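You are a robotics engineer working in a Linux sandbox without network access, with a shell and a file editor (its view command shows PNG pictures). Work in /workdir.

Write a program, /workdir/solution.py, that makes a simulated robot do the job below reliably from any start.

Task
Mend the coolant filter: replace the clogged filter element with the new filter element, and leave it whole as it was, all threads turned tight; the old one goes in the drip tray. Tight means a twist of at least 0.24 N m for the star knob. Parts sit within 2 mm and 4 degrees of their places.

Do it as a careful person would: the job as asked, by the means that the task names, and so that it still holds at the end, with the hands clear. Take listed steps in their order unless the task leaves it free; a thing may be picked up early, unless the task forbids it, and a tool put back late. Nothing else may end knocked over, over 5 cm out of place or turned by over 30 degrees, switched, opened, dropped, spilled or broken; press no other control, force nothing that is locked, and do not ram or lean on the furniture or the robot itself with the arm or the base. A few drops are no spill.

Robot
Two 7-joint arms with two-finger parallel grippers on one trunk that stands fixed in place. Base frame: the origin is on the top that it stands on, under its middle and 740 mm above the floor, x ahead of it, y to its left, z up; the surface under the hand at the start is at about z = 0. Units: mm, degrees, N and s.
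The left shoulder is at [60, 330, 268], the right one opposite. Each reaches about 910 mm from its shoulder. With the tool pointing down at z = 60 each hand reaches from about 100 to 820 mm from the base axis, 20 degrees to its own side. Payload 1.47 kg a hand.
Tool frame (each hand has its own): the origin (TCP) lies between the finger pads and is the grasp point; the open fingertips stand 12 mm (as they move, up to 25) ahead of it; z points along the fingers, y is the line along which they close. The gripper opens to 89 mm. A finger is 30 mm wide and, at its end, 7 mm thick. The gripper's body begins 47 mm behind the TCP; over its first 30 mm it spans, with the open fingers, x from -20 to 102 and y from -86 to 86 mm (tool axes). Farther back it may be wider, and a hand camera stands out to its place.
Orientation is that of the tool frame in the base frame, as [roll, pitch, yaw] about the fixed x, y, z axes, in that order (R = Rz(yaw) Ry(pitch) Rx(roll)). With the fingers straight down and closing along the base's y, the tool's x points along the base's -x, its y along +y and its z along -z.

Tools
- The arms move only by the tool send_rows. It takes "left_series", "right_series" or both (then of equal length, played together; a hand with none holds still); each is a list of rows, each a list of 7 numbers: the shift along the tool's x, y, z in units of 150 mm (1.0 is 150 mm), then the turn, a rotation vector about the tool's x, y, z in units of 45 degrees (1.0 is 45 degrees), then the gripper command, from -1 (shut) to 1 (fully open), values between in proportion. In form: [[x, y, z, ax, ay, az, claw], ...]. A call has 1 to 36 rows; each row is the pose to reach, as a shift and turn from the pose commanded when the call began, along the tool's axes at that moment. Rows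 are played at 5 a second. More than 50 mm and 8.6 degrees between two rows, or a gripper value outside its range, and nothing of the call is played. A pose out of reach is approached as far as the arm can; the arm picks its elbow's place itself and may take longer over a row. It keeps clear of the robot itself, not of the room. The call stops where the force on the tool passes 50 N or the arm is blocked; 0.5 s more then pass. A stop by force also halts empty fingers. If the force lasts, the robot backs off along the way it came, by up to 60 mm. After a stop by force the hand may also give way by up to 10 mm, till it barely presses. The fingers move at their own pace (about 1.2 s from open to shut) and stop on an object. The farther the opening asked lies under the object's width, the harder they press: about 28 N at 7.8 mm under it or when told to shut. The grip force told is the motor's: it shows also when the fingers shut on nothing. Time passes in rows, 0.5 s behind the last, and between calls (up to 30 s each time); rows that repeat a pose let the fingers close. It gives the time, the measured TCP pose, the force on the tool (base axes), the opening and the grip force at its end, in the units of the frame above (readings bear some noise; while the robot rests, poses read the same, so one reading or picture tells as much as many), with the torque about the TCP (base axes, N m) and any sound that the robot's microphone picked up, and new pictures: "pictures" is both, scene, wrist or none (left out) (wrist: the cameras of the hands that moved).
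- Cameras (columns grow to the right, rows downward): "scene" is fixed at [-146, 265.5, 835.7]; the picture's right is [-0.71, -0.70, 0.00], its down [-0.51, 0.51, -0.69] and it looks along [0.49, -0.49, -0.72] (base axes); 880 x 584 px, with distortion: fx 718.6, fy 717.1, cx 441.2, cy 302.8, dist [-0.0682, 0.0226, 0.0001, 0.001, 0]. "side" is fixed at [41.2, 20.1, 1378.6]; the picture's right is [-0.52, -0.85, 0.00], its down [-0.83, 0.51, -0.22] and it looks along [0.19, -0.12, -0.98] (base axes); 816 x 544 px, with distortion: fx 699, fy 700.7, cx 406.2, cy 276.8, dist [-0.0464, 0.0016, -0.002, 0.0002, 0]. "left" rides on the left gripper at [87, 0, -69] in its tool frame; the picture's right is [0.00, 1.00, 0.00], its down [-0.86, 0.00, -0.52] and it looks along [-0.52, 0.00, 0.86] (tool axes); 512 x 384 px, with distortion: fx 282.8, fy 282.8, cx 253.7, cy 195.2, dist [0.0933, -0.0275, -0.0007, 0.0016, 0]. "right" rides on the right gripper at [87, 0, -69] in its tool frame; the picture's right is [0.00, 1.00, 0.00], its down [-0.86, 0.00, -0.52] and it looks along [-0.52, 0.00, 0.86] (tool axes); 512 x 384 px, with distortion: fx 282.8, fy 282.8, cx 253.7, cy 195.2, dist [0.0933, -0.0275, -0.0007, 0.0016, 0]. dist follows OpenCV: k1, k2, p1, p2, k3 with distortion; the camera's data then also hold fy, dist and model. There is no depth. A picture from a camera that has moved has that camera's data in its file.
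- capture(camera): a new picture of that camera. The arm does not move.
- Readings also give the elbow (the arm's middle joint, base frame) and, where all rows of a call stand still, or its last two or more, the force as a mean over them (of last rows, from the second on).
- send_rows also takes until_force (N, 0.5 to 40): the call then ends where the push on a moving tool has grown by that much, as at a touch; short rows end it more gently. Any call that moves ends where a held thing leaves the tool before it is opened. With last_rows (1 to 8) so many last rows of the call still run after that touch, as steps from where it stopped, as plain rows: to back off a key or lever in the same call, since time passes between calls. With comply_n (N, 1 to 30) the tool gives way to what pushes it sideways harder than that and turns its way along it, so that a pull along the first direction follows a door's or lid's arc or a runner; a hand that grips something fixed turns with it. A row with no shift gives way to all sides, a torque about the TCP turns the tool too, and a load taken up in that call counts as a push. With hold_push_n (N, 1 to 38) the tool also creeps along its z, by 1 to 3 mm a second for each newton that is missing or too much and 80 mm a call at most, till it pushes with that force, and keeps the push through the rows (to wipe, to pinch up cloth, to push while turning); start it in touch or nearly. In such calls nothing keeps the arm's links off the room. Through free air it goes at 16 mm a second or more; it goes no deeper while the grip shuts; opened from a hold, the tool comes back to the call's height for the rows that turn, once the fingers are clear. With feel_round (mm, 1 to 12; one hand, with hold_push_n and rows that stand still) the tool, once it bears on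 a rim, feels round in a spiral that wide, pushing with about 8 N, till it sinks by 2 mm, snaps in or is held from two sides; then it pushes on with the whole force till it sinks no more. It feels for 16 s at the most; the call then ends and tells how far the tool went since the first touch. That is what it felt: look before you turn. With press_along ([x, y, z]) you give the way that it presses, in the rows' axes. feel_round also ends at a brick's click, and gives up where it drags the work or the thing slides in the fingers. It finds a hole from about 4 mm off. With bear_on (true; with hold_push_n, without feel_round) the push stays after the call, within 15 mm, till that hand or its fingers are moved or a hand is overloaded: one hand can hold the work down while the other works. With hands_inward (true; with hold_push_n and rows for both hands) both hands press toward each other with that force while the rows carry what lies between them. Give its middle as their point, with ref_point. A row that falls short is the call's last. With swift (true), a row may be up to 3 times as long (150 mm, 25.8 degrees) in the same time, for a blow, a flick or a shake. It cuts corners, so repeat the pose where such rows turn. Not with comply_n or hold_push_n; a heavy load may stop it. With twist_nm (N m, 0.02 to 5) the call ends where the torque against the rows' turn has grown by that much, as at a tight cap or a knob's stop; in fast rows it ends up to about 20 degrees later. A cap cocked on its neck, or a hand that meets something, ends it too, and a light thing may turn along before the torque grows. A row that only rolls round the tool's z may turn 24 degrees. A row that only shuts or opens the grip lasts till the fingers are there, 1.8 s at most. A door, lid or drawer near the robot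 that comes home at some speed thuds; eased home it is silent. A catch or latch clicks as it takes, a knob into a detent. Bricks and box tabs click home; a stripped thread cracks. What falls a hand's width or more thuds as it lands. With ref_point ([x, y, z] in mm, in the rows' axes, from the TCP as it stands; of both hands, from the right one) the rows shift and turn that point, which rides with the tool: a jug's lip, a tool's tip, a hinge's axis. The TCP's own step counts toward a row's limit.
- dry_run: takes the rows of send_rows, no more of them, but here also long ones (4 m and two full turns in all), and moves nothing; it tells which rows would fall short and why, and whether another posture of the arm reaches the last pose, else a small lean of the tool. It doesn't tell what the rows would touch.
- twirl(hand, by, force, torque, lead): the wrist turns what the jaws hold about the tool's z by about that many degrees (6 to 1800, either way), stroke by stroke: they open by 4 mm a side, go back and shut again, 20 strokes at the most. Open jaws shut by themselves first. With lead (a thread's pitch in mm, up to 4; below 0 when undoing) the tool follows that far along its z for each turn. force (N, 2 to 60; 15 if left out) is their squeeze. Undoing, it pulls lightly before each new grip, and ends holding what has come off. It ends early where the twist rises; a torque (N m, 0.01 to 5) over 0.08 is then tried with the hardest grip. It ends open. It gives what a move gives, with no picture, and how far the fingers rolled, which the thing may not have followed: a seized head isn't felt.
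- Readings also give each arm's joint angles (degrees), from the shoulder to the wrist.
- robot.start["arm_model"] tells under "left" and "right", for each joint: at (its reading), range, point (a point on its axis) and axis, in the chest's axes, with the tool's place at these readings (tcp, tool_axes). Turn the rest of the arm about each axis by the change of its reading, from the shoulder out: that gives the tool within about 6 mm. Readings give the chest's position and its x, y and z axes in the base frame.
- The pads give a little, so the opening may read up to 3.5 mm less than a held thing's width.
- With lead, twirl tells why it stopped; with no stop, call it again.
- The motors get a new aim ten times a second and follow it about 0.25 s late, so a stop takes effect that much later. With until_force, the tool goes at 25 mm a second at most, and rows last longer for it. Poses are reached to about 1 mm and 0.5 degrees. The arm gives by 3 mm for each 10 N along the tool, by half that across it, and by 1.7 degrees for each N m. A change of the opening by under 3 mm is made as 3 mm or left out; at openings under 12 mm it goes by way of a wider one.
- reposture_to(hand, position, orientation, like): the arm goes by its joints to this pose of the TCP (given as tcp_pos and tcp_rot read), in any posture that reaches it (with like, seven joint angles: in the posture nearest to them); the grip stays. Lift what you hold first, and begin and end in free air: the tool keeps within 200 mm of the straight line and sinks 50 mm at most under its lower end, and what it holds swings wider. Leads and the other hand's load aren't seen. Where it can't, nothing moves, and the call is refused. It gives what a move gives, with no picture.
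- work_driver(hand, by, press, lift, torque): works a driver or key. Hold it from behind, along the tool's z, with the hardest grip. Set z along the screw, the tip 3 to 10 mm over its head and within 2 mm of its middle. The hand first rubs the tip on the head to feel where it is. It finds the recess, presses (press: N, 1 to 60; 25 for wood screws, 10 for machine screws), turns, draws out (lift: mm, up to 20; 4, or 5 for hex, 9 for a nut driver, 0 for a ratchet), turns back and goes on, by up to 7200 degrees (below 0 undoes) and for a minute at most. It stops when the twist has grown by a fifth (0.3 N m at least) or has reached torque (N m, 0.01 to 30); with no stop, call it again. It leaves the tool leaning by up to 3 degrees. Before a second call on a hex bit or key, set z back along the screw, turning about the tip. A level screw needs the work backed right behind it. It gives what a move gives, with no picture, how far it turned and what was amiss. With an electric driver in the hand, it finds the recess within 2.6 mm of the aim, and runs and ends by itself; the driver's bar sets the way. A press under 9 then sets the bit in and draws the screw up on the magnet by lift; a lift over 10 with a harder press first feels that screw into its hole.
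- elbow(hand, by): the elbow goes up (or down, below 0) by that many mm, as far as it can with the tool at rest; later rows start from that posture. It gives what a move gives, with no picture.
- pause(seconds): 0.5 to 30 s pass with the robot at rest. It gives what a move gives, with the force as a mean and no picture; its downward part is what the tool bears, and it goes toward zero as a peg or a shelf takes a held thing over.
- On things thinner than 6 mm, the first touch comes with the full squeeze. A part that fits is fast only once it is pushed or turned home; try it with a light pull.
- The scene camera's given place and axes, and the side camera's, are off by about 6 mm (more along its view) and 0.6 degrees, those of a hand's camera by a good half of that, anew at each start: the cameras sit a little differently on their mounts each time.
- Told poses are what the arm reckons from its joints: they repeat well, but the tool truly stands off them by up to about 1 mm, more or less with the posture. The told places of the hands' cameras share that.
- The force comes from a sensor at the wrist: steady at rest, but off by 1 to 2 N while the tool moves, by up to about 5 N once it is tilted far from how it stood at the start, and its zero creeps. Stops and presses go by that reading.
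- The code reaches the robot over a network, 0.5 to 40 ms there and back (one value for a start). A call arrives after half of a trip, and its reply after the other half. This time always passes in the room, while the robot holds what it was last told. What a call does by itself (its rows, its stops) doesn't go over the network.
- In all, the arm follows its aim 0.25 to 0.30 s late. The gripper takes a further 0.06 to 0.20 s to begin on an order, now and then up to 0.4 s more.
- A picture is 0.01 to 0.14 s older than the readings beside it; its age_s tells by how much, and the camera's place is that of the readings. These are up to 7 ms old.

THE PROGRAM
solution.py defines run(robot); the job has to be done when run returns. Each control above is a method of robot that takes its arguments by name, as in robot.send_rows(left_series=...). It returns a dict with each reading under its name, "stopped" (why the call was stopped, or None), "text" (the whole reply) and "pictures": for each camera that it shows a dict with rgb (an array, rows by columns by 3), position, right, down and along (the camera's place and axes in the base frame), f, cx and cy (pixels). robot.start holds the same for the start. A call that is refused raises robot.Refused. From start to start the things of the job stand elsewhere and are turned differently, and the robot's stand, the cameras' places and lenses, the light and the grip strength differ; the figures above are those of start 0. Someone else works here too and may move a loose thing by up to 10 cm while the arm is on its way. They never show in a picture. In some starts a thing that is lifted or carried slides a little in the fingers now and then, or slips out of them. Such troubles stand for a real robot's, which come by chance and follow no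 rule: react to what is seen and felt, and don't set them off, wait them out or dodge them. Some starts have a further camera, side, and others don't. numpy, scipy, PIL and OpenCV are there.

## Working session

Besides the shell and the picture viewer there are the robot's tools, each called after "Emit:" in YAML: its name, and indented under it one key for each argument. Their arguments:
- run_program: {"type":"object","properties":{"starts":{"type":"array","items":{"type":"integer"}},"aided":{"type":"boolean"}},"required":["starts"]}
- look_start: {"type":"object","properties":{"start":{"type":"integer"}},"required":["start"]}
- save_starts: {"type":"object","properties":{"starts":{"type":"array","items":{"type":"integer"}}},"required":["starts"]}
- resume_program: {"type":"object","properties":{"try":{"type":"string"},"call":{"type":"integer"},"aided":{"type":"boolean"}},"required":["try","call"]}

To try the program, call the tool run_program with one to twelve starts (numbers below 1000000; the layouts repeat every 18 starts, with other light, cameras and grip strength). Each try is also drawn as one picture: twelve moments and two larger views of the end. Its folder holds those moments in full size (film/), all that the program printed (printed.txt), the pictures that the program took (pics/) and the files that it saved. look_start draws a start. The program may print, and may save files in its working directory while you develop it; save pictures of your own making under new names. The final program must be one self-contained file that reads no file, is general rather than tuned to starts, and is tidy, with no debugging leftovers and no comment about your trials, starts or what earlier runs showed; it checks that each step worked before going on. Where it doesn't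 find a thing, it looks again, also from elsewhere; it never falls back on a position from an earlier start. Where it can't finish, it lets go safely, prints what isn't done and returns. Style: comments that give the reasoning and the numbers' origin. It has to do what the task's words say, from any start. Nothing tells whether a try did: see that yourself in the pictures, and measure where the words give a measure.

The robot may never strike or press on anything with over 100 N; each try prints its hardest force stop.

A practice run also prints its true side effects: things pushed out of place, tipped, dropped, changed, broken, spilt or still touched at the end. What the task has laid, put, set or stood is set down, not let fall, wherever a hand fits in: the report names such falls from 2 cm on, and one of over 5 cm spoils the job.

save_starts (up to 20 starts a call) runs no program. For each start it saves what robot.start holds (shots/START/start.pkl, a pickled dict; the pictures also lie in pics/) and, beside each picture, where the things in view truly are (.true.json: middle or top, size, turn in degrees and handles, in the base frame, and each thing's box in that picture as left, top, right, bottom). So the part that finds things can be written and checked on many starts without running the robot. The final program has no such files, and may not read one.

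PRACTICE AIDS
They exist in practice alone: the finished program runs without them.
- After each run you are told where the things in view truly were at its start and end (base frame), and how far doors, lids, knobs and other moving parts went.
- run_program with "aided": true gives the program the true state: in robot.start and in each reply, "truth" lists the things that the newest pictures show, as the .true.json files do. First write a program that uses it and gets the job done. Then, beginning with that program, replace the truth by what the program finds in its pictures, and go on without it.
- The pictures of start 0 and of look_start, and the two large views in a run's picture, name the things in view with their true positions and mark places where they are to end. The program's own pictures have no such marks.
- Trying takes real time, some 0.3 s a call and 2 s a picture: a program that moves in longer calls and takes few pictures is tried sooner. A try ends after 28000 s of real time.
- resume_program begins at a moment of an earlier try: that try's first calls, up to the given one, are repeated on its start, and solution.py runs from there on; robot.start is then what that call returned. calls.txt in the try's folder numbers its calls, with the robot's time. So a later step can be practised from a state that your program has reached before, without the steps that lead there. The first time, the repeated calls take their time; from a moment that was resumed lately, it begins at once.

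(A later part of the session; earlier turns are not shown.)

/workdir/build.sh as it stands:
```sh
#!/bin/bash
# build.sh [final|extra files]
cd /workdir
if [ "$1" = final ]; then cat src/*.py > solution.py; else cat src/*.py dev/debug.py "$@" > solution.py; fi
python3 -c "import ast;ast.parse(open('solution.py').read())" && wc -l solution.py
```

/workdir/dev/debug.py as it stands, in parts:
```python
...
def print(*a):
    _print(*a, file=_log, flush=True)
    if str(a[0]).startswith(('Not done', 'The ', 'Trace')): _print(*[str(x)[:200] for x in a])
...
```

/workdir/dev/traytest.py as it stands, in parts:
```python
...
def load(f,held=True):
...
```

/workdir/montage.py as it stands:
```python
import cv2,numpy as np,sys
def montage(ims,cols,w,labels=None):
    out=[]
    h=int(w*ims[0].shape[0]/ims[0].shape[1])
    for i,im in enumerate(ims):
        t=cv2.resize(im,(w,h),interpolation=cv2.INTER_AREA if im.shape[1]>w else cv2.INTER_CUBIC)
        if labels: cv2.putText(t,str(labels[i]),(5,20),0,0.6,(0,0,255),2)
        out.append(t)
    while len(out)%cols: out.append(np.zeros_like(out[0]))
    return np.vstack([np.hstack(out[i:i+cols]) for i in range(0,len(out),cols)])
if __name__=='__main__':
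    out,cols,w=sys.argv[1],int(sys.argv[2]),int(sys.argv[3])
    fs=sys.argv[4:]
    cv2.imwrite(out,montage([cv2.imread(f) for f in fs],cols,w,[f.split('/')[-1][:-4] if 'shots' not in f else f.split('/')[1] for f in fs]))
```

View /workdir/v/chk.png

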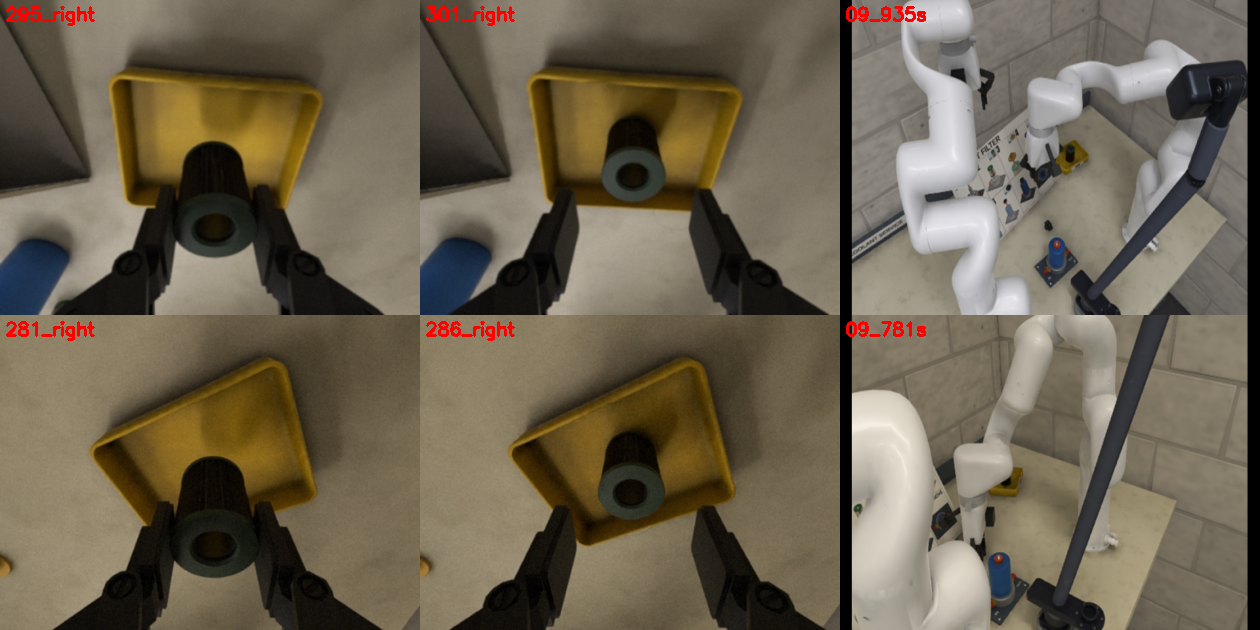

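Emit:
run_program:
  starts: [2928,2947,2966,2985,3004,3023,3042,3061,3080,3099,3118,3137]

```text
start 2928: the program ran to its end; ended at 1006 s after 566 calls; force stops 0; side effects: none; picture: runs/066_start2928/film.png
truly, at the start (base frame, mm): new filter element middle [236.0, -122.0, 28.0], turned -60.0 degrees; filter housing middle [230.0, 40.0, 71.0], turned -90.0 degrees; sealing collar middle [230.0, 40.0, 116.0], turned -90.0 degrees; star knob middle [230.0, 40.0, 132.0], turned -90.0 degrees; tray top [549.0, -333.0, 4.0], turned -119.0 degrees; leaflet middle [483.0, 60.0, 133.0], turned -85.0 degrees
truly, at the end (base frame, mm): new filter element middle [230.0, 40.0, 64.0], turned -40.0 degrees; filter housing middle [230.0, 40.0, 71.0], turned -110.0 degrees; star knob middle [230.0, 40.0, 132.0], turned 12.0 degrees; clogged filter element middle [544.0, -328.0, 32.0], turned 150.0 degrees; tray top [549.0, -333.0, 4.0], turned -119.0 degrees; leaflet middle [483.0, 60.0, 133.0], turned -85.0 degrees
Finding the things
Taking the star knob off
Taking the sealing collar off
Taking the filter housing off
Taking the pressure plate off
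Putting the clogged element in the tray
Fitting the new element
Fitting the pressure plate
  Trying again, because the pressure plate does not stand as it did.
Fitting the filter housing
Fitting the sealing collar
Screwing the star knob tight
  Trying again, because things keep being moved.
Done: the new element is in, the knob is tight and the clogged element is in the tray.

start 2947: the program ran to its end; ended at 976 s after 545 calls; force stops 0; side effects: none; picture: runs/066_start2947/film.png
truly, at the start (base frame, mm): new filter element middle [222.0, 52.0, 28.0], turned 164.0 degrees; filter housing middle [130.0, 140.0, 71.0], turned -90.0 degrees; sealing collar middle [130.0, 140.0, 116.0], turned -90.0 degrees; star knob middle [130.0, 140.0, 132.0], turned -90.0 degrees; tray top [171.0, -114.0, 4.0], turned 116.0 degrees; leaflet middle [502.0, 93.0, 133.0], turned -88.0 degrees
truly, at the end (base frame, mm): new filter element middle [130.0, 140.0, 64.0], turned -175.0 degrees; filter housing middle [130.0, 140.0, 71.0], turned -91.0 degrees; star knob middle [130.0, 140.0, 132.0], turned -152.0 degrees; clogged filter element middle [174.0, -113.0, 32.0], turned -150.0 degrees; tray top [171.0, -114.0, 4.0], turned 116.0 degrees; drip tray middle [171.0, -114.0, 15.0], turned 116.0 degrees; leaflet middle [502.0, 93.0, 133.0], turned -88.0 degrees
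Finding the things
Taking the star knob off
Taking the sealing collar off
Taking the filter housing off
Taking the pressure plate off
Putting the clogged element in the tray
Fitting the new element
Fitting the pressure plate
Fitting the filter housing
Fitting the sealing collar
Screwing the star knob tight
Done: the new element is in, the knob is tight and the clogged element is in the tray.

start 2966: the program ran to its end; ended at 1088 s after 683 calls; force stops 5, the hardest at 61 N; side effects: none; picture: runs/066_start2966/film.png
truly, at the start (base frame, mm): new filter element middle [132.0, -69.0, 28.0], turned 150.0 degrees; filter housing middle [80.0, 190.0, 71.0], turned -90.0 degrees; star knob middle [80.0, 190.0, 132.0], turned -90.0 degrees; tray top [270.0, -286.0, 4.0], turned -69.0 degrees; drip tray middle [270.0, -286.0, 15.0], turned -69.0 degrees; leaflet middle [314.0, 316.0, 133.0], turned -87.0 degrees
truly, at the end (base frame, mm): new filter element middle [132.0, -69.0, 28.0], turned 150.0 degrees; pressure plate middle [359.0, -189.0, 7.0], turned 81.0 degrees; filter housing middle [334.0, -315.0, 41.0], turned 52.0 degrees; star knob middle [240.0, -140.0, 11.0], turned 180.0 degrees; clogged filter element middle [80.0, 190.0, 64.0], turned -84.0 degrees; tray top [244.0, -300.0, 4.0], turned -82.0 degrees; drip tray middle [244.0, -300.0, 15.0], turned -82.0 degrees
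Finding the things
Taking the star knob off
Taking the sealing collar off
Taking the filter housing off
  Trying again, because the filter housing may not stand as it should.
Taking the pressure plate off
Putting the clogged element in the tray
  Trying again, because the clogged element slipped out.
  Trying again, because the hand can't get at the clogged element.
  Trying again, because the right arm was stopped on its way.
  Trying again, because the right arm was stopped on its way.
  Trying again, because the right arm was stopped on its way.
  Trying again, because the right arm was stopped on its way.
Not done: putting the clogged element in the tray and all that follows it, because the right arm was stopped on its way.

start 2985: the program ran to its end; ended at 1227 s after 710 calls; force stops 0; side effects: none; picture: runs/066_start2985/film.png
truly, at the start (base frame, mm): new filter element middle [200.0, -134.0, 28.0], turned -22.0 degrees; filter housing middle [180.0, -10.0, 71.0], turned -90.0 degrees; sealing collar middle [180.0, -10.0, 116.0], turned -90.0 degrees; star knob middle [180.0, -10.0, 132.0], turned -90.0 degrees; tray top [472.0, -241.0, 4.0], turned -136.0 degrees; leaflet middle [491.0, 124.0, 133.0], turned -86.0 degrees
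truly, at the end (base frame, mm): new filter element middle [180.0, -10.0, 64.0], turned -22.0 degrees; filter housing middle [180.0, -10.0, 71.0], turned -80.0 degrees; sealing collar middle [181.0, -10.0, 117.0], turned -90.0 degrees; star knob middle [180.0, -10.0, 132.0], turned 15.0 degrees; clogged filter element middle [482.0, -248.0, 32.0], turned 170.0 degrees; tray top [472.0, -241.0, 4.0], turned -136.0 degrees; leaflet middle [491.0, 124.0, 133.0], turned -86.0 degrees; drip tray middle [472.0, -241.0, 15.0], turned -136.0 degrees
Finding the things
Taking the star knob off
Taking the sealing collar off
Taking the filter housing off
Taking the pressure plate off
Putting the clogged element in the tray
Fitting the new element
Fitting the pressure plate
  Trying again, because the pressure plate slipped out.
Fitting the filter housing
Fitting the sealing collar
Screwing the star knob tight
  Trying again, because the star knob slipped out.
  Trying again, because the star knob slipped out.
  Trying again, because the star knob may not stand as it should.
  Trying again, because the star knob may not stand as it should.
Done: the new element is in, the knob is tight and the clogged element is in the tray.

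start 3004: the program ran to its end; ended at 911 s after 529 calls; force stops 0; side effects: none; picture: runs/066_start3004/film.png
truly, at the start (base frame, mm): new filter element middle [210.0, -85.0, 28.0], turned -175.0 degrees; filter housing middle [180.0, 40.0, 71.0], turned -90.0 degrees; sealing collar middle [180.0, 40.0, 116.0], turned -90.0 degrees; star knob middle [180.0, 40.0, 132.0], turned -90.0 degrees; tray top [396.0, -367.0, 4.0], turned -67.0 degrees; leaflet middle [482.0, 87.0, 133.0], turned -86.0 degrees; drip tray middle [396.0, -367.0, 15.0], turned -67.0 degrees
truly, at the end (base frame, mm): new filter element middle [180.0, 40.0, 64.0], turned -155.0 degrees; filter housing middle [180.0, 40.0, 71.0], turned -100.0 degrees; sealing collar middle [180.0, 40.0, 117.0], turned -110.0 degrees; star knob middle [180.0, 40.0, 132.0], turned -28.0 degrees; clogged filter element middle [401.0, -362.0, 32.0], turned -171.0 degrees; tray top [396.0, -367.0, 4.0], turned -67.0 degrees; leaflet middle [482.0, 87.0, 133.0], turned -86.0 degrees
Finding the things
Taking the star knob off
Taking the sealing collar off
Taking the filter housing off
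Taking the pressure plate off
Putting the clogged element in the tray
Fitting the new element
Fitting the pressure plate
Fitting the filter housing
Fitting the sealing collar
Screwing the star knob tight
Done: the new element is in, the knob is tight and the clogged element is in the tray.

start 3023: the program ran to its end; ended at 1225 s after 700 calls; force stops 0; side effects: none; picture: runs/066_start3023/film.png
truly, at the start (base frame, mm): new filter element middle [230.0, -129.0, 28.0], turned 137.0 degrees; filter housing middle [276.0, -233.0, 71.0], turned -45.0 degrees; sealing collar middle [276.0, -233.0, 116.0], turned -45.0 degrees; star knob middle [276.0, -233.0, 132.0], turned -45.0 degrees; tray top [735.0, -401.0, 4.0], turned -47.0 degrees; leaflet middle [412.0, -35.0, 133.0], turned -41.0 degrees
truly, at the end (base frame, mm): new filter element middle [276.0, -234.0, 64.0], turned 76.0 degrees; filter housing middle [276.0, -233.0, 71.0], turned -55.0 degrees; sealing collar middle [276.0, -233.0, 117.0], turned -46.0 degrees; star knob middle [276.0, -233.0, 132.0], turned -25.0 degrees; clogged filter element middle [733.0, -403.0, 32.0], turned -147.0 degrees; tray top [735.0, -401.0, 4.0], turned -47.0 degrees; leaflet middle [412.0, -35.0, 133.0], turned -41.0 degrees
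Finding the things
Taking the star knob off
Taking the sealing collar off
Taking the filter housing off
Taking the pressure plate off
  Trying again, because the pressure plate slipped out.
Putting the clogged element in the tray
  Trying again, because the clogged element slipped out.
  Trying again, because the clogged element slipped out.
  Trying again, because the clogged element may not stand as it should.
  Trying again, because the clogged element slipped out.
  Trying again, because the clogged element does not stand as it did.
Fitting the new element
Fitting the pressure plate
Fitting the filter housing
Fitting the sealing collar
Screwing the star knob tight
Done: the new element is in, the knob is tight and the clogged element is in the tray.

start 3042: the program ran to its end; ended at 911 s after 538 calls; force stops 0; side effects: none; picture: runs/066_start3042/film.png
truly, at the start (base frame, mm): new filter element middle [221.0, -162.0, 28.0], turned 152.0 degrees; filter housing middle [180.0, -10.0, 71.0], turned -90.0 degrees; sealing collar middle [180.0, -10.0, 116.0], turned -90.0 degrees; star knob middle [180.0, -10.0, 132.0], turned -90.0 degrees; tray top [481.0, -351.0, 4.0], turned -94.0 degrees; leaflet middle [499.0, -16.0, 133.0], turned -80.0 degrees; drip tray middle [481.0, -351.0, 15.0], turned -94.0 degrees
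truly, at the end (base frame, mm): new filter element middle [180.0, -10.0, 64.0], turned -168.0 degrees; filter housing middle [180.0, -10.0, 71.0], turned -90.0 degrees; sealing collar middle [180.0, -10.0, 117.0], turned -69.0 degrees; star knob middle [180.0, -10.0, 132.0], turned 76.0 degrees; clogged filter element middle [491.0, -348.0, 32.0], turned -150.0 degrees; tray top [481.0, -351.0, 4.0], turned -94.0 degrees; leaflet middle [499.0, -16.0, 133.0], turned -80.0 degrees
Finding the things
Taking the star knob off
Taking the sealing collar off
Taking the filter housing off
Taking the pressure plate off
Putting the clogged element in the tray
Fitting the new element
Fitting the pressure plate
Fitting the filter housing
Fitting the sealing collar
Screwing the star knob tight
Done: the new element is in, the knob is tight and the clogged element is in the tray.

start 3061: the program ran to its end; ended at 885 s after 494 calls; force stops 0; side effects: none; picture: runs/066_start3061/film.png
truly, at the start (base frame, mm): new filter element middle [152.0, 147.0, 28.0], turned 66.0 degrees; filter housing middle [230.0, 140.0, 71.0], turned -90.0 degrees; sealing collar middle [230.0, 140.0, 116.0], turned -90.0 degrees; star knob middle [230.0, 140.0, 132.0], turned -90.0 degrees; tray top [457.0, -250.0, 4.0], turned -90.0 degrees; leaflet middle [475.0, 221.0, 133.0], turned -81.0 degrees; drip tray middle [457.0, -250.0, 15.0], turned -90.0 degrees
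truly, at the end (base frame, mm): new filter element middle [230.0, 140.0, 64.0], turned -34.0 degrees; filter housing middle [230.0, 140.0, 71.0], turned -70.0 degrees; star knob middle [230.0, 140.0, 132.0], turned -23.0 degrees; clogged filter element middle [458.0, -254.0, 32.0], turned -90.0 degrees; tray top [457.0, -250.0, 4.0], turned -90.0 degrees; leaflet middle [475.0, 221.0, 133.0], turned -81.0 degrees
Finding the things
Taking the star knob off
Taking the sealing collar off
Taking the filter housing off
Taking the pressure plate off
Putting the clogged element in the tray
Fitting the new element
Fitting the pressure plate
Fitting the filter housing
Fitting the sealing collar
Screwing the star knob tight
Done: the new element is in, the knob is tight and the clogged element is in the tray.

start 3080: the program ran to its end; ended at 914 s after 517 calls; force stops 0; side effects: none; picture: runs/066_start3080/film.png
truly, at the start (base frame, mm): new filter element middle [366.0, 119.0, 28.0], turned -142.0 degrees; filter housing middle [230.0, 140.0, 71.0], turned -90.0 degrees; sealing collar middle [230.0, 140.0, 116.0], turned -90.0 degrees; star knob middle [230.0, 140.0, 132.0], turned -90.0 degrees; tray top [446.0, -247.0, 4.0], turned -102.0 degrees; leaflet middle [549.0, 216.0, 133.0], turned -91.0 degrees; drip tray middle [446.0, -247.0, 15.0], turned -102.0 degrees
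truly, at the end (base frame, mm): new filter element middle [230.0, 140.0, 64.0], turned -141.0 degrees; filter housing middle [230.0, 140.0, 71.0], turned -70.0 degrees; sealing collar middle [230.0, 140.0, 117.0], turned -71.0 degrees; star knob middle [230.0, 140.0, 132.0], turned -25.0 degrees; clogged filter element middle [444.0, -247.0, 32.0], turned -170.0 degrees; tray top [446.0, -247.0, 4.0], turned -102.0 degrees; leaflet middle [549.0, 216.0, 133.0], turned -91.0 degrees
Finding the things
Taking the star knob off
Taking the sealing collar off
Taking the filter housing off
Taking the pressure plate off
Putting the clogged element in the tray
Fitting the new element
Fitting the pressure plate
Fitting the filter housing
Fitting the sealing collar
Screwing the star knob tight
  Trying again, because things keep being moved.
Done: the new element is in, the knob is tight and the clogged element is in the tray.

start 3099: the program ran to its end; ended at 980 s after 558 calls; force stops 0; side effects: none; picture: runs/066_start3099/film.png
truly, at the start (base frame, mm): new filter element middle [327.0, 100.0, 28.0], turned 120.0 degrees; filter housing middle [230.0, 140.0, 71.0], turned -90.0 degrees; sealing collar middle [230.0, 140.0, 116.0], turned -90.0 degrees; star knob middle [230.0, 140.0, 132.0], turned -90.0 degrees; tray top [612.0, -201.0, 4.0], turned -74.0 degrees; leaflet middle [559.0, 139.0, 133.0], turned -103.0 degrees
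truly, at the end (base frame, mm): new filter element middle [230.0, 140.0, 64.0], turned 180.0 degrees; filter housing middle [230.0, 140.0, 71.0], turned -81.0 degrees; sealing collar middle [230.0, 140.0, 117.0], turned 180.0 degrees; star knob middle [230.0, 140.0, 132.0], turned 33.0 degrees; clogged filter element middle [616.0, -204.0, 32.0], turned 50.0 degrees; tray top [612.0, -201.0, 4.0], turned -74.0 degrees; leaflet middle [559.0, 139.0, 133.0], turned -103.0 degrees
Finding the things
Taking the star knob off
Taking the sealing collar off
Taking the filter housing off
Taking the pressure plate off
Putting the clogged element in the tray
Fitting the new element
Fitting the pressure plate
Fitting the filter housing
Fitting the sealing collar
Screwing the star knob tight
  Trying again, because the star knob does not stand as it did.
Done: the new element is in, the knob is tight and the clogged element is in the tray.

start 3118: the program ran to its end; ended at 917 s after 512 calls; force stops 0; side effects: none; picture: runs/066_start3118/film.png
truly, at the start (base frame, mm): new filter element middle [337.0, 109.0, 28.0], turned -145.0 degrees; filter housing middle [180.0, 190.0, 71.0], turned -90.0 degrees; sealing collar middle [180.0, 190.0, 116.0], turned -90.0 degrees; star knob middle [180.0, 190.0, 132.0], turned -90.0 degrees; tray top [444.0, -237.0, 4.0], turned -93.0 degrees; leaflet middle [516.0, 246.0, 133.0], turned -85.0 degrees; drip tray middle [444.0, -237.0, 15.0], turned -93.0 degrees
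truly, at the end (base frame, mm): new filter element middle [180.0, 190.0, 64.0], turned -104.0 degrees; filter housing middle [180.0, 190.0, 71.0], turned -80.0 degrees; sealing collar middle [181.0, 190.0, 117.0], turned -71.0 degrees; star knob middle [180.0, 190.0, 132.0], turned -125.0 degrees; clogged filter element middle [454.0, -234.0, 32.0], turned -169.0 degrees; tray top [444.0, -237.0, 4.0], turned -93.0 degrees; leaflet middle [516.0, 246.0, 133.0], turned -85.0 degrees
Finding the things
Taking the star knob off
Taking the sealing collar off
Taking the filter housing off
Taking the pressure plate off
Putting the clogged element in the tray
Fitting the new element
Fitting the pressure plate
Fitting the filter housing
Fitting the sealing collar
Screwing the star knob tight
Done: the new element is in, the knob is tight and the clogged element is in the tray.

start 3137: the program ran to its end; ended at 946 s after 536 calls; force stops 0; side effects: none; picture: runs/066_start3137/film.png
truly, at the start (base frame, mm): new filter element middle [229.0, 2.0, 28.0], turned 141.0 degrees; filter housing middle [230.0, 140.0, 71.0], turned -90.0 degrees; sealing collar middle [230.0, 140.0, 116.0], turned -90.0 degrees; star knob middle [230.0, 140.0, 132.0], turned -90.0 degrees; tray top [449.0, -217.0, 4.0], turned -121.0 degrees; leaflet middle [493.0, 123.0, 133.0], turned -90.0 degrees; drip tray middle [449.0, -217.0, 15.0], turned -121.0 degrees
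truly, at the end (base frame, mm): new filter element middle [230.0, 140.0, 64.0], turned 161.0 degrees; filter housing middle [230.0, 140.0, 71.0], turned -60.0 degrees; sealing collar middle [230.0, 140.0, 117.0], turned 179.0 degrees; star knob middle [230.0, 140.0, 132.0], turned -28.0 degrees; clogged filter element middle [453.0, -212.0, 32.0], turned 170.0 degrees; tray top [449.0, -217.0, 4.0], turned -121.0 degrees; leaflet middle [493.0, 123.0, 133.0], turned -90.0 degrees
Finding the things
Taking the star knob off
Taking the sealing collar off
Taking the filter housing off
Taking the pressure plate off
Putting the clogged element in the tray
Fitting the new element
Fitting the pressure plate
Fitting the filter housing
Fitting the sealing collar
Screwing the star knob tight
Done: the new element is in, the knob is tight and the clogged element is in the tray.
```

View /workdir/runs/066_start2966/film.png

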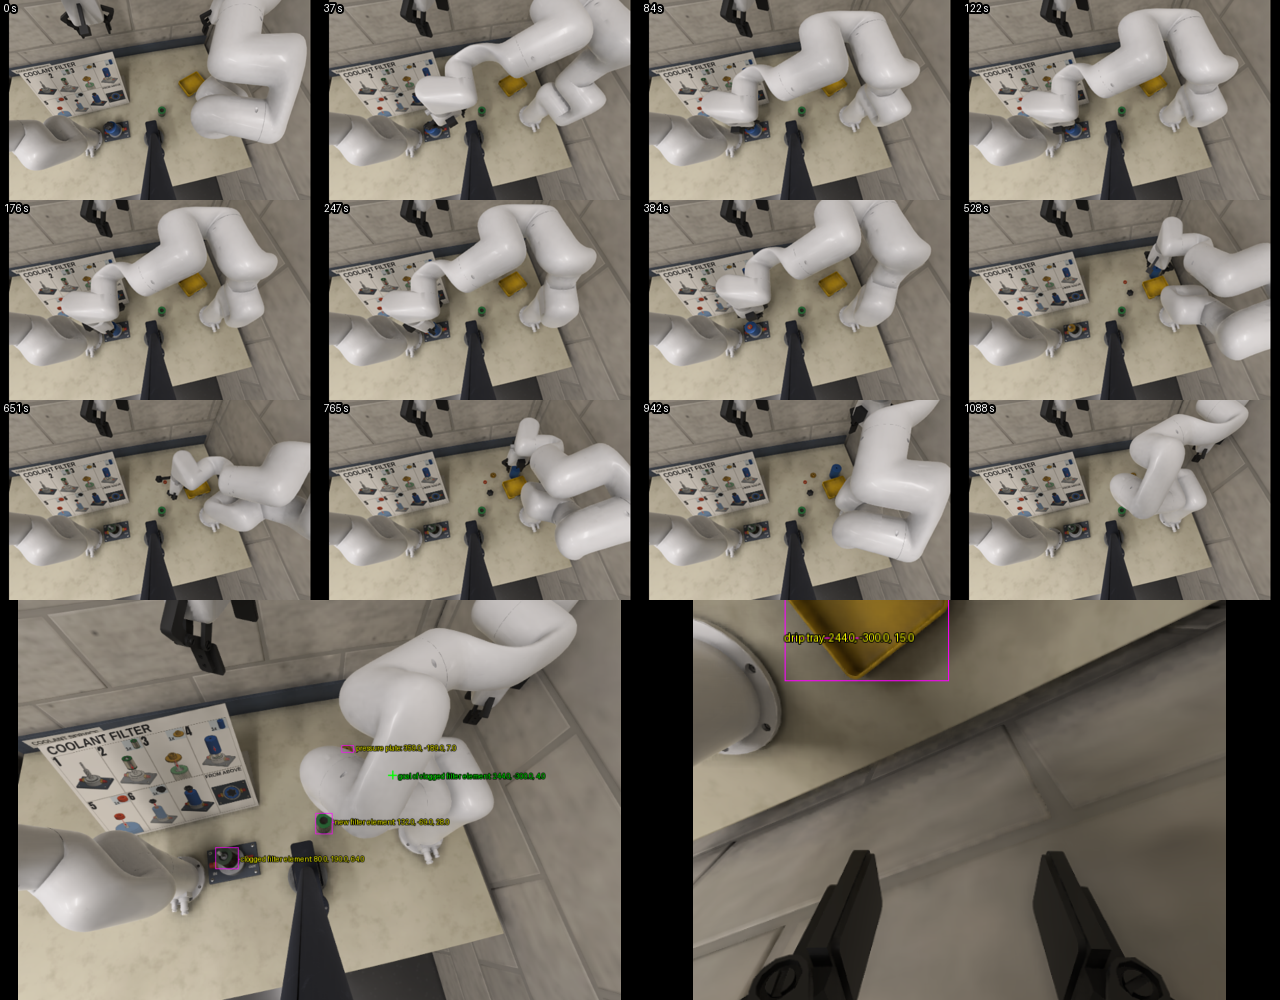

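```bash
cd /workdir; ls runs/066_start2966/pics | grep png | tr '\n' ' '; echo; awk 'NR>540' runs/066_start2966/calls.txt | cut -c1-120 | paste - - - - | head -50
```

```text
000_left.png 000_right.png 000_scene.png 000_side.png 007_right.png 009_right.png 012_right.png 017_right.png 019_right.png 024_right.png 029_right.png 034_right.png 288_right.png 297_right.png 323_right.png 334_right.png 354_right.png 364_right.png 367_right.png 371_right.png 375_right.png 379_right.png 383_right.png 385_right.png 387_right.png 392_right.png 416_right.png 426_right.png 437_right.png 441_right.png 443_right.png 447_right.png 455_right.png 457_right.png 459_right.png 463_right.png 467_right.png 473_right.png 477_right.png 479_right.png 483_right.png 487_right.png 492_right.png 494_right.png 498_right.png 505_right.png 507_right.png 511_right.png 516_right.png 520_right.png 524_right.png 529_right.png 537_right.png 539_right.png 544_right.png 548_right.png 550_right.png 552_right.png 554_right.png 558_right.png 560_right.png 562_right.png 567_right.png 569_right.png 570_right.png 592_right.png 594_right.png 598_right.png 602_right.png 606_right.png 608_right.png 612_right.png 614_right.png 616_right.png 621_right.png 625_right.png 629_right.png 633_right.png 637_right.png 639_right.png 643_right.png 645_right.png 650_right.png 658_right.png 660_right.png 664_right.png 677_right.png 685_right.png 691_right.png 693_right.png 700_right.png 704_right.png 708_right.png 712_right.png 717_right.png 719_right.png 723_right.png 727_right.png 731_right.png 733_right.png 737_right.png 
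541 866.6 s reposture_to	542 868.5 s reposture_to	543 870.0 s reposture_to	544 870.8 s send_rows
545 873.3 s reposture_to	546 874.0 s send_rows	547 876.2 s reposture_to	548 877.8 s reposture_to
549 879.5 s reposture_to	550 880.2 s send_rows	551 883.6 s reposture_to	552 884.3 s send_rows
553 886.0 s reposture_to	554 886.7 s send_rows	555 891.6 s reposture_to	556 894.3 s reposture_to
557 895.7 s reposture_to	558 896.5 s send_rows	559 898.5 s reposture_to	560 900.0 s reposture_to
561 901.4 s reposture_to	562 902.1 s send_rows	563 904.2 s reposture_to	564 905.4 s reposture_to
565 907.4 s reposture_to	566 908.8 s send_rows	567 911.4 s reposture_to	568 912.9 s reposture_to
569 914.2 s reposture_to	570 914.9 s send_rows	571 918.9 s reposture_to	572 920.4 s reposture_to
573 921.7 s reposture_to	574 922.4 s send_rows	575 924.4 s reposture_to	576 925.1 s send_rows
577 930.0 s reposture_to	578 931.1 s send_rows	579 932.3 s reposture_to	580 933.1 s send_rows
581 936.1 s reposture_to	582 936.8 s send_rows	583 940.1 s reposture_to	584 942.4 s reposture_to
585 944.5 s reposture_to	586 945.3 s send_rows	587 947.3 s reposture_to	588 948.8 s reposture_to
589 950.1 s reposture_to	590 951.8 s send_rows	591 954.0 s reposture_to	592 954.7 s send_rows
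593 957.1 s reposture_to	594 957.9 s send_rows	595 960.9 s reposture_to	596 961.7 s send_rows
597 964.7 s reposture_to	598 967.0 s reposture_to	599 969.0 s reposture_to	600 969.8 s send_rows
601 971.4 s reposture_to	602 972.5 s reposture_to	603 974.8 s reposture_to	604 976.3 s reposture_to
605 979.0 s reposture_to	606 980.2 s send_rows	607 982.6 s reposture_to	608 984.5 s reposture_to
609 986.0 s reposture_to	610 987.5 s reposture_to	611 988.9 s reposture_to	612 989.7 s send_rows
613 992.0 s reposture_to	614 993.7 s reposture_to	615 995.6 s reposture_to	616 997.0 s reposture_to
617 998.5 s reposture_to	618 999.2 s send_rows	619 1001.7 s reposture_to	620 1003.7 s reposture_to
621 1005.2 s reposture_to	622 1006.7 s reposture_to	623 1007.5 s send_rows	624 1009.1 s reposture_to
625 1009.8 s send_rows	626 1013.8 s reposture_to	627 1015.8 s reposture_to	628 1019.0 s reposture_to
629 1020.2 s reposture_to	630 1021.4 s reposture_to	631 1022.1 s send_rows	632 1024.7 s reposture_to
633 1027.2 s reposture_to	634 1029.3 s reposture_to	635 1030.1 s send_rows	636 1032.3 s reposture_to
637 1033.5 s reposture_to	638 1035.1 s reposture_to	639 1035.8 s send_rows	640 1037.4 s reposture_to
641 1038.8 s reposture_to	642 1040.4 s reposture_to	643 1041.1 s send_rows	644 1044.6 s reposture_to
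645 1045.7 s reposture_to	646 1047.0 s reposture_to	647 1047.7 s send_rows	648 1050.2 s reposture_to
649 1050.9 s send_rows	650 1053.7 s reposture_to	651 1055.5 s reposture_to	652 1057.0 s reposture_to
653 1057.8 s send_rows	654 1059.5 s reposture_to	655 1060.9 s reposture_to	656 1062.1 s reposture_to
657 1062.9 s send_rows	658 1065.3 s reposture_to	659 1066.7 s reposture_to	660 1068.7 s reposture_to
661 1069.4 s send_rows	662 1071.9 s reposture_to	663 1072.6 s send_rows	664 1074.9 s reposture_to
665 1076.8 s reposture_to	666 1079.5 s reposture_to	667 1080.2 s send_rows	668 1082.8 s reposture_to
669 1084.8 s reposture_to	670 1087.2 s reposture_to	671 1088.3 s send_rows	
```

```bash
cd /workdir && ./build.sh && python3 montage.py v/chk.png 4 320 runs/066_start2966/pics/{416,426,437,441,443,447,455,457,459,463,467,473}_right.png
```

```text
1718 solution.py
```

View /workdir/v/chk.png

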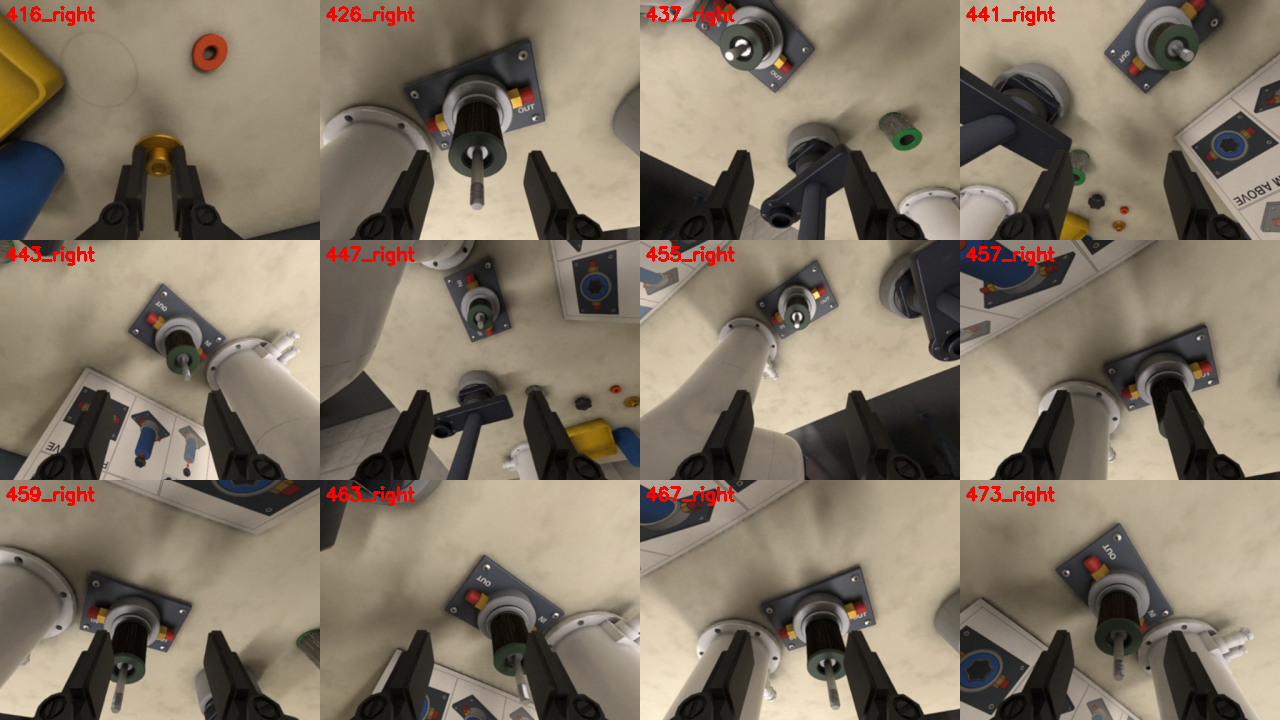

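Emit:
run_program:
  starts: [2966]

```text
start 2966: the program ran to its end; ended at 1336 s after 892 calls; force stops 0; side effects: none; picture: runs/067_start2966/film.png
truly, at the start (base frame, mm): new filter element middle [132.0, -69.0, 28.0], turned 150.0 degrees; filter housing middle [80.0, 190.0, 71.0], turned -90.0 degrees; star knob middle [80.0, 190.0, 132.0], turned -90.0 degrees; tray top [270.0, -286.0, 4.0], turned -69.0 degrees; drip tray middle [270.0, -286.0, 15.0], turned -69.0 degrees; leaflet middle [314.0, 316.0, 133.0], turned -87.0 degrees
truly, at the end (base frame, mm): new filter element middle [80.0, 190.0, 64.0], turned 90.0 degrees; filter housing middle [80.0, 190.0, 71.0], turned -128.0 degrees; star knob middle [80.0, 190.0, 132.0], turned -69.0 degrees; clogged filter element middle [273.0, -289.0, 32.0], turned -70.0 degrees; tray top [270.0, -286.0, 4.0], turned -69.0 degrees; leaflet middle [314.0, 316.0, 133.0], turned -87.0 degrees
```

```bash
cd /workdir && python3 montage.py v/chk.png 4 320 runs/066_start2966/pics/{007,009,297,334,354,364,367,371,375,379,383,385}_right.png && python3 montage.py v/chk2.png 5 256 runs/066_start2966/pics/{520,524,529,537,539,544,548,550,552,554,558,560,562,567,569,570,592,594,598,602}_right.png; grep -E "^survey|^calibrate|^ROD|Trying|let_go" runs/067_start2966/log.txt | cut -c1-200
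```

```text
survey = None P(76.0 180.3 0.0 y0 t0.0)P(271.6 -288.3 0.0 y21 t0.0)P(126.8 -67.6 0.0 y0 t0.0)P(305.0 310.0 0.0 y4 t0.0)
calibrate = None P(80.6 188.6 0.0 y-0 t0.0)[-1.01, 0.3, 0.79, 0.32, 0.38, -0.23]P(80.2 188.6 121.0 y60 t0.0)
ROD cal [ 80.6 188.6] felt [ 80.  189.9] seen [ 79.9 189.2] bias(tool) [0.6 0.5 0. ] res 0.12 66
 let_go = P(240.2 -139.4 0.8 y30 t0.3) 
 let_go = P(320.4 -130.4 -0.4 y80 t0.3) 
 let_go = P(360.9 -189.1 0.2 y170 t0.2) 
  Trying again, because the pressure plate slipped out.
 let_go = P(350.2 -410.1 0.7 y80 t0.2) 
 let_go = P(272.0 -288.8 4.3 y21 t0.4) 
 let_go = P(78.7 192.1 35.5 y-60 t0.3) 
  Trying again, because the right arm would meet the robot.
 let_go = P(180.6 -90.0 -0.3 y50 t0.2) 
 let_go = P(77.7 191.4 91.1 y0 t1.2) 
  Trying again, because the filter housing slipped out.
 let_go = P(77.0 190.8 32.1 y-120 t0.6) 
 let_go = P(77.5 191.2 111.5 y-60 t0.2) 
```

View /workdir/v/chk.png

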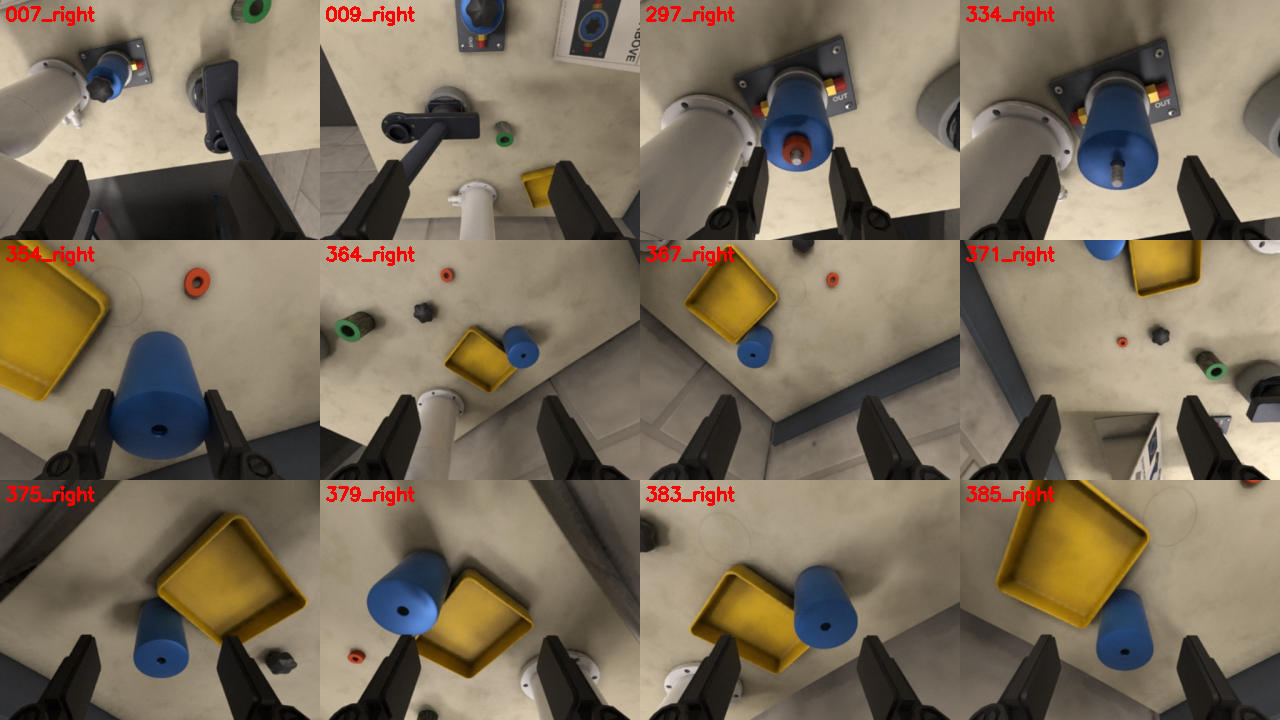

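View /workdir/v/chk2.png

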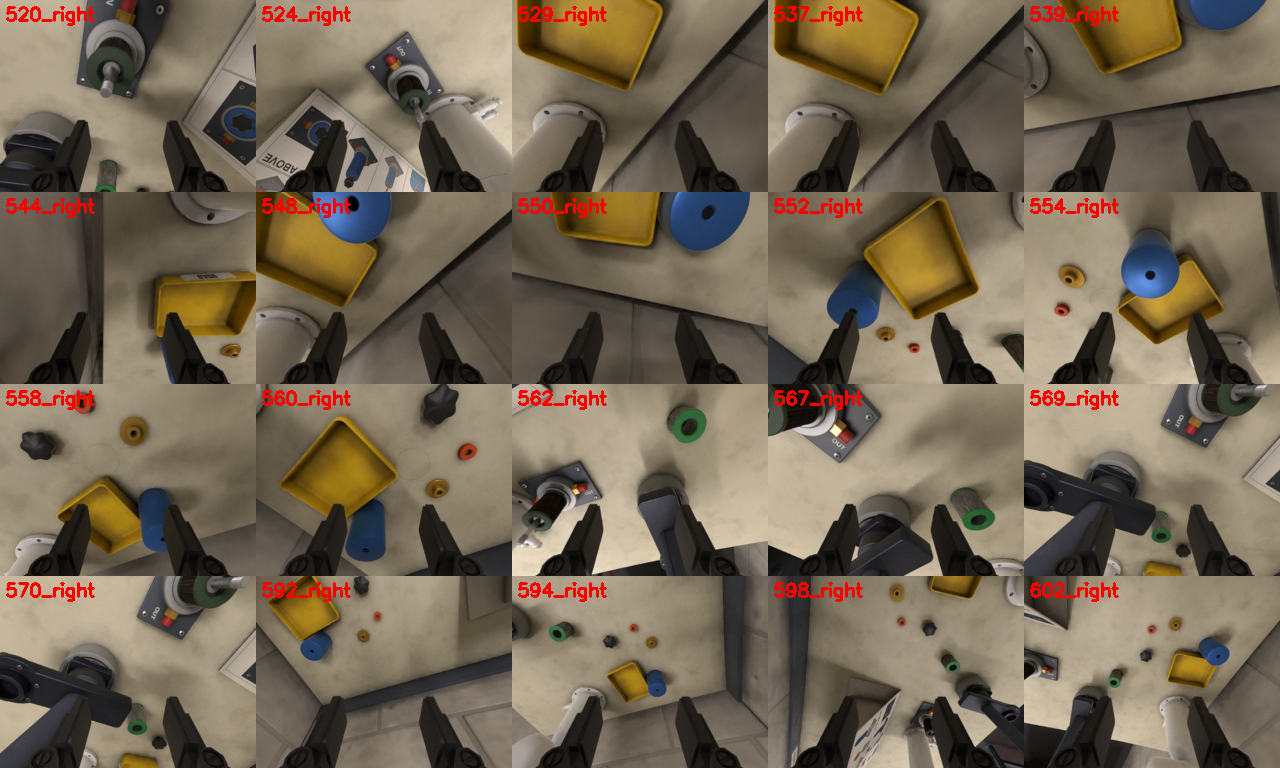

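```bash
cd /workdir && cat runs/066_start2966/pics/354_right.json | tr -d '\n ' | cut -c1-700; echo; head -3 runs/066_start2966/calls.txt; wc -l runs/066_start2966/calls.txt; tail -14 runs/066_start2966/calls.txt | paste - - - -; cat > dev/tools_of.py <<'EOF'
import sys,glob,json,numpy as np
sys.path.insert(0,'/workdir/dev')
from traytest import load
for f in sorted(glob.glob('runs/%s/pics/*_right.png'%sys.argv[1])):
    n=int(f.split('/')[-1][:3])
    if int(sys.argv[2])<=n<=int(sys.argv[3]):
        v,t=load(f); print(n,t.pos.round().astype(int),round(t.yaw),end=' | ')
EOF
python3 dev/tools_of.py 066_start2966 330 740
```

```text
{"position":[285.2,-147.7,182.2],"right":[0.5052,0.863,-0.0026],"down":[0.7399,-0.4316,0.5159],"along":[0.4441,-0.2626,-0.8566],"f":282.8,"cx":253.7,"cy":195.2,"fy":282.8,"dist":[0.0933,-0.0275,-0.0007,0.0016,0],"model":"radial","age_s":0.042}

1 8.3 s reposture_to
2 10.3 s reposture_to
3 11.8 s reposture_to
671 runs/066_start2966/calls.txt
658 1065.3 s reposture_to	659 1066.7 s reposture_to	660 1068.7 s reposture_to	661 1069.4 s send_rows
662 1071.9 s reposture_to	663 1072.6 s send_rows	664 1074.9 s reposture_to	665 1076.8 s reposture_to
666 1079.5 s reposture_to	667 1080.2 s send_rows	668 1082.8 s reposture_to	669 1084.8 s reposture_to
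670 1087.2 s reposture_to	671 1088.3 s send_rows		
334 [ 81 187 136] -20 | 354 [ 360 -192  113] 150 | 364 [ 323 -209  301] 45 | 367 [ 324 -209  301] 145 | 371 [ 324 -208  301] -95 | 375 [ 301 -363  140] -129 | 379 [ 288 -360  140] -44 | 383 [ 325 -290  141] 46 | 385 [ 299 -287  141] 131 | 387 [ 299 -287  141] 131 | 392 [ 80 187 138] -20 | 416 [ 360 -192   66] 150 | 426 [ 80 187 121] -20 | 437 [ 76 108 216] 43 | 441 [ 77 108 216] 133 | 443 [ 79 149 216] -142 | 447 [ 77 187 300] 68 | 455 [ 77 189 301] -32 | 457 [154 220 140] -25 | 459 [148 178 141] 20 | 463 [ 62 133 141] -145 | 467 [142 193 140] -24 | 473 [ 69 172 140] -124 | 477 [ 340 -122  370] 160 | 479 [ 340 -122  371] 70 | 483 [ 339 -121  370] -70 | 487 [ 340 -121  370] 20 | 492 [ 390 -302  370] 160 | 494 [ 390 -302  371] 70 | 498 [ 390 -301  371] -70 | 505 [ 175 -396  191] 16 | 507 [ 188 -420  191] 81 | 511 [165 147 140] -48 | 516 [171 214 141] 37 | 520 [106 152 141] 107 | 524 [102 144 191] -128 | 529 [ 217 -384  141] 31 | 537 [ 224 -383  140] 32 | 539 [ 260 -404  141] 77 | 544 [ 195 -424  140] -176 | 548 [ 283 -388  141] 39 | 550 [ 304 -407  140] 104 | 552 [ 284 -312  141] -115 | 554 [ 309 -303  141] -30 | 558 [ 330 -224  141] 60 | 560 [ 265 -238  141] 145 | 562 [107  10 190] -20 | 567 [ 95  63 140] 45 | 569 [ 39  72 190] 115 | 570 [ 39  72 190] 115 | 592 [ 340 -122  371] 160 | 594 [ 340 -122  371] 70 | 598 [ 340 -121  371] -70 | 602 [ 340 -122  370] 20 | 606 [ 390 -301  371] 160 | 608 [ 390 -302  371] 70 | 612 [ 390 -301  370] -70 | 614 [ 201 -426  141] 16 | 616 [ 203 -427  141] 61 | 621 [165 146 140] -48 | 625 [171 213 141] 37 | 629 [106 151 141] 107 | 633 [101 144 191] -128 | 637 [ 224 -381  141] 33 | 639 [ 261 -403  141] 78 | 643 [ 292 -405  300] -17 | 645 [ 293 -406  301] 102 | 650 [ 293 -405  301] -158 | 658 [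 170 -385  350] -26 | 660 [ 170 -386  350] 94 | 664 [ 171 -385  350] -146 | 677 [ 127 -382  301] -37 | 685 [ 193 -429  302] -156 | 691 [ 248 -430  142] 26 | 693 [ 250 -430  141] 70 | 700 [ 243 -411  141] -167 | 704 [ 271 -415  141] -42 | 708 [ 277 -358  140] 29 | 712 [ 213 -337  141] 114 | 717 [ 340 -122  370] 160 | 719 [ 340 -122  371] 70 | 723 [ 340 -121  371] -70 | 727 [ 340 -121  371] 20 | 731 [ 390 -301  370] 160 | 733 [ 390 -302  371] 70 | 737 [ 390 -301  371] -70 | 
```

```bash
cd /workdir && awk 'NR>=300 && NR<=375' runs/066_start2966/calls.txt | paste - - - - 
```

```text
300 471.3 s send_rows	301 472.2 s reposture_to	302 474.5 s send_rows	303 475.5 s reposture_to
304 477.7 s send_rows	305 478.6 s reposture_to	306 480.5 s send_rows	307 481.3 s reposture_to
308 483.3 s send_rows	309 484.1 s reposture_to	310 484.8 s send_rows	311 486.4 s send_rows
312 488.4 s send_rows	313 489.6 s send_rows	314 490.7 s send_rows	315 491.8 s send_rows
316 492.8 s send_rows	317 494.9 s reposture_to	318 496.0 s reposture_to	319 497.8 s reposture_to
320 498.5 s send_rows	321 501.2 s reposture_to	322 501.9 s send_rows	323 504.8 s reposture_to
324 507.1 s reposture_to	325 509.3 s reposture_to	326 510.0 s send_rows	327 511.5 s reposture_to
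328 512.5 s reposture_to	329 513.4 s reposture_to	330 514.1 s send_rows	331 515.7 s reposture_to
332 517.4 s reposture_to	333 518.6 s reposture_to	334 519.4 s send_rows	335 521.1 s reposture_to
336 522.2 s reposture_to	337 523.8 s reposture_to	338 524.5 s send_rows	339 526.9 s reposture_to
340 527.6 s send_rows	341 529.6 s send_rows	342 531.0 s send_rows	343 534.5 s reposture_to
344 537.6 s reposture_to	345 538.8 s send_rows	346 539.5 s send_rows	347 540.2 s send_rows
348 541.4 s send_rows	349 542.7 s send_rows	350 544.4 s send_rows	351 547.0 s send_rows
352 547.8 s reposture_to	353 550.1 s send_rows	354 550.8 s reposture_to	355 552.2 s send_rows
356 552.9 s reposture_to	357 554.2 s send_rows	358 555.0 s reposture_to	359 556.3 s send_rows
360 557.1 s reposture_to	361 558.6 s send_rows	362 559.4 s reposture_to	363 560.9 s send_rows
364 561.8 s reposture_to	365 563.3 s send_rows	366 564.2 s reposture_to	367 565.7 s send_rows
368 566.5 s reposture_to	369 567.2 s send_rows	370 568.8 s send_rows	371 571.5 s send_rows
372 572.8 s send_rows	373 573.9 s send_rows	374 575.0 s send_rows	375 578.4 s reposture_to
```

```bash
cd /workdir && cat > solution.py <<'EOF'
def run(robot):
    s = robot.start
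    print({k: s[k] for k in s if k.startswith('right_') or k in ('stopped', 'time_s')})
EOF
```

```text
(no output)
```

Emit:
resume_program:
  try: "066_start2966"
  call: 316

```text
start 2966: the program ran to its end; ended at 493 s after 0 calls; force stops 0; side effects: none; picture: runs/068_start2966/film.png
truly, at the start (base frame, mm): new filter element middle [132.0, -69.0, 28.0], turned 150.0 degrees; filter housing middle [80.0, 190.0, 71.0], turned -90.0 degrees; star knob middle [80.0, 190.0, 132.0], turned -90.0 degrees; tray top [270.0, -286.0, 4.0], turned -69.0 degrees; drip tray middle [270.0, -286.0, 15.0], turned -69.0 degrees; leaflet middle [314.0, 316.0, 133.0], turned -87.0 degrees
truly, at the end (base frame, mm): new filter element middle [132.0, -69.0, 28.0], turned 150.0 degrees; pressure plate middle [80.0, 190.0, 99.0], turned -90.0 degrees; filter housing middle [360.0, -189.0, 41.0], turned 77.0 degrees; sealing collar middle [321.0, -129.0, 5.0], turned -10.0 degrees; star knob middle [240.0, -140.0, 11.0], turned 180.0 degrees; clogged filter element middle [80.0, 190.0, 64.0], turned -90.0 degrees; tray top [270.0, -286.0, 4.0], turned -69.0 degrees; drip tray middle [270.0, -286.0, 15.0], turned -69.0 degrees
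{'stopped': None, 'time_s': 492.8, 'right_tcp_pos': [360.0, -190.4, 150.8], 'right_tcp_rot': [179.9, -0.1, 150.3], 'right_wrist_force': [0.1, 0.1, 0.3], 'right_torque': [-0.01, 0.02, -0.02], 'right_opening': 77.2, 'right_grasp_force': 0.0, 'right_joint angles': [27.2, -21.1, -2.3, 151.4, -0.9, 49.6, -124.6], 'right_elbow': [11.0, -358.1, 560.0]}
```

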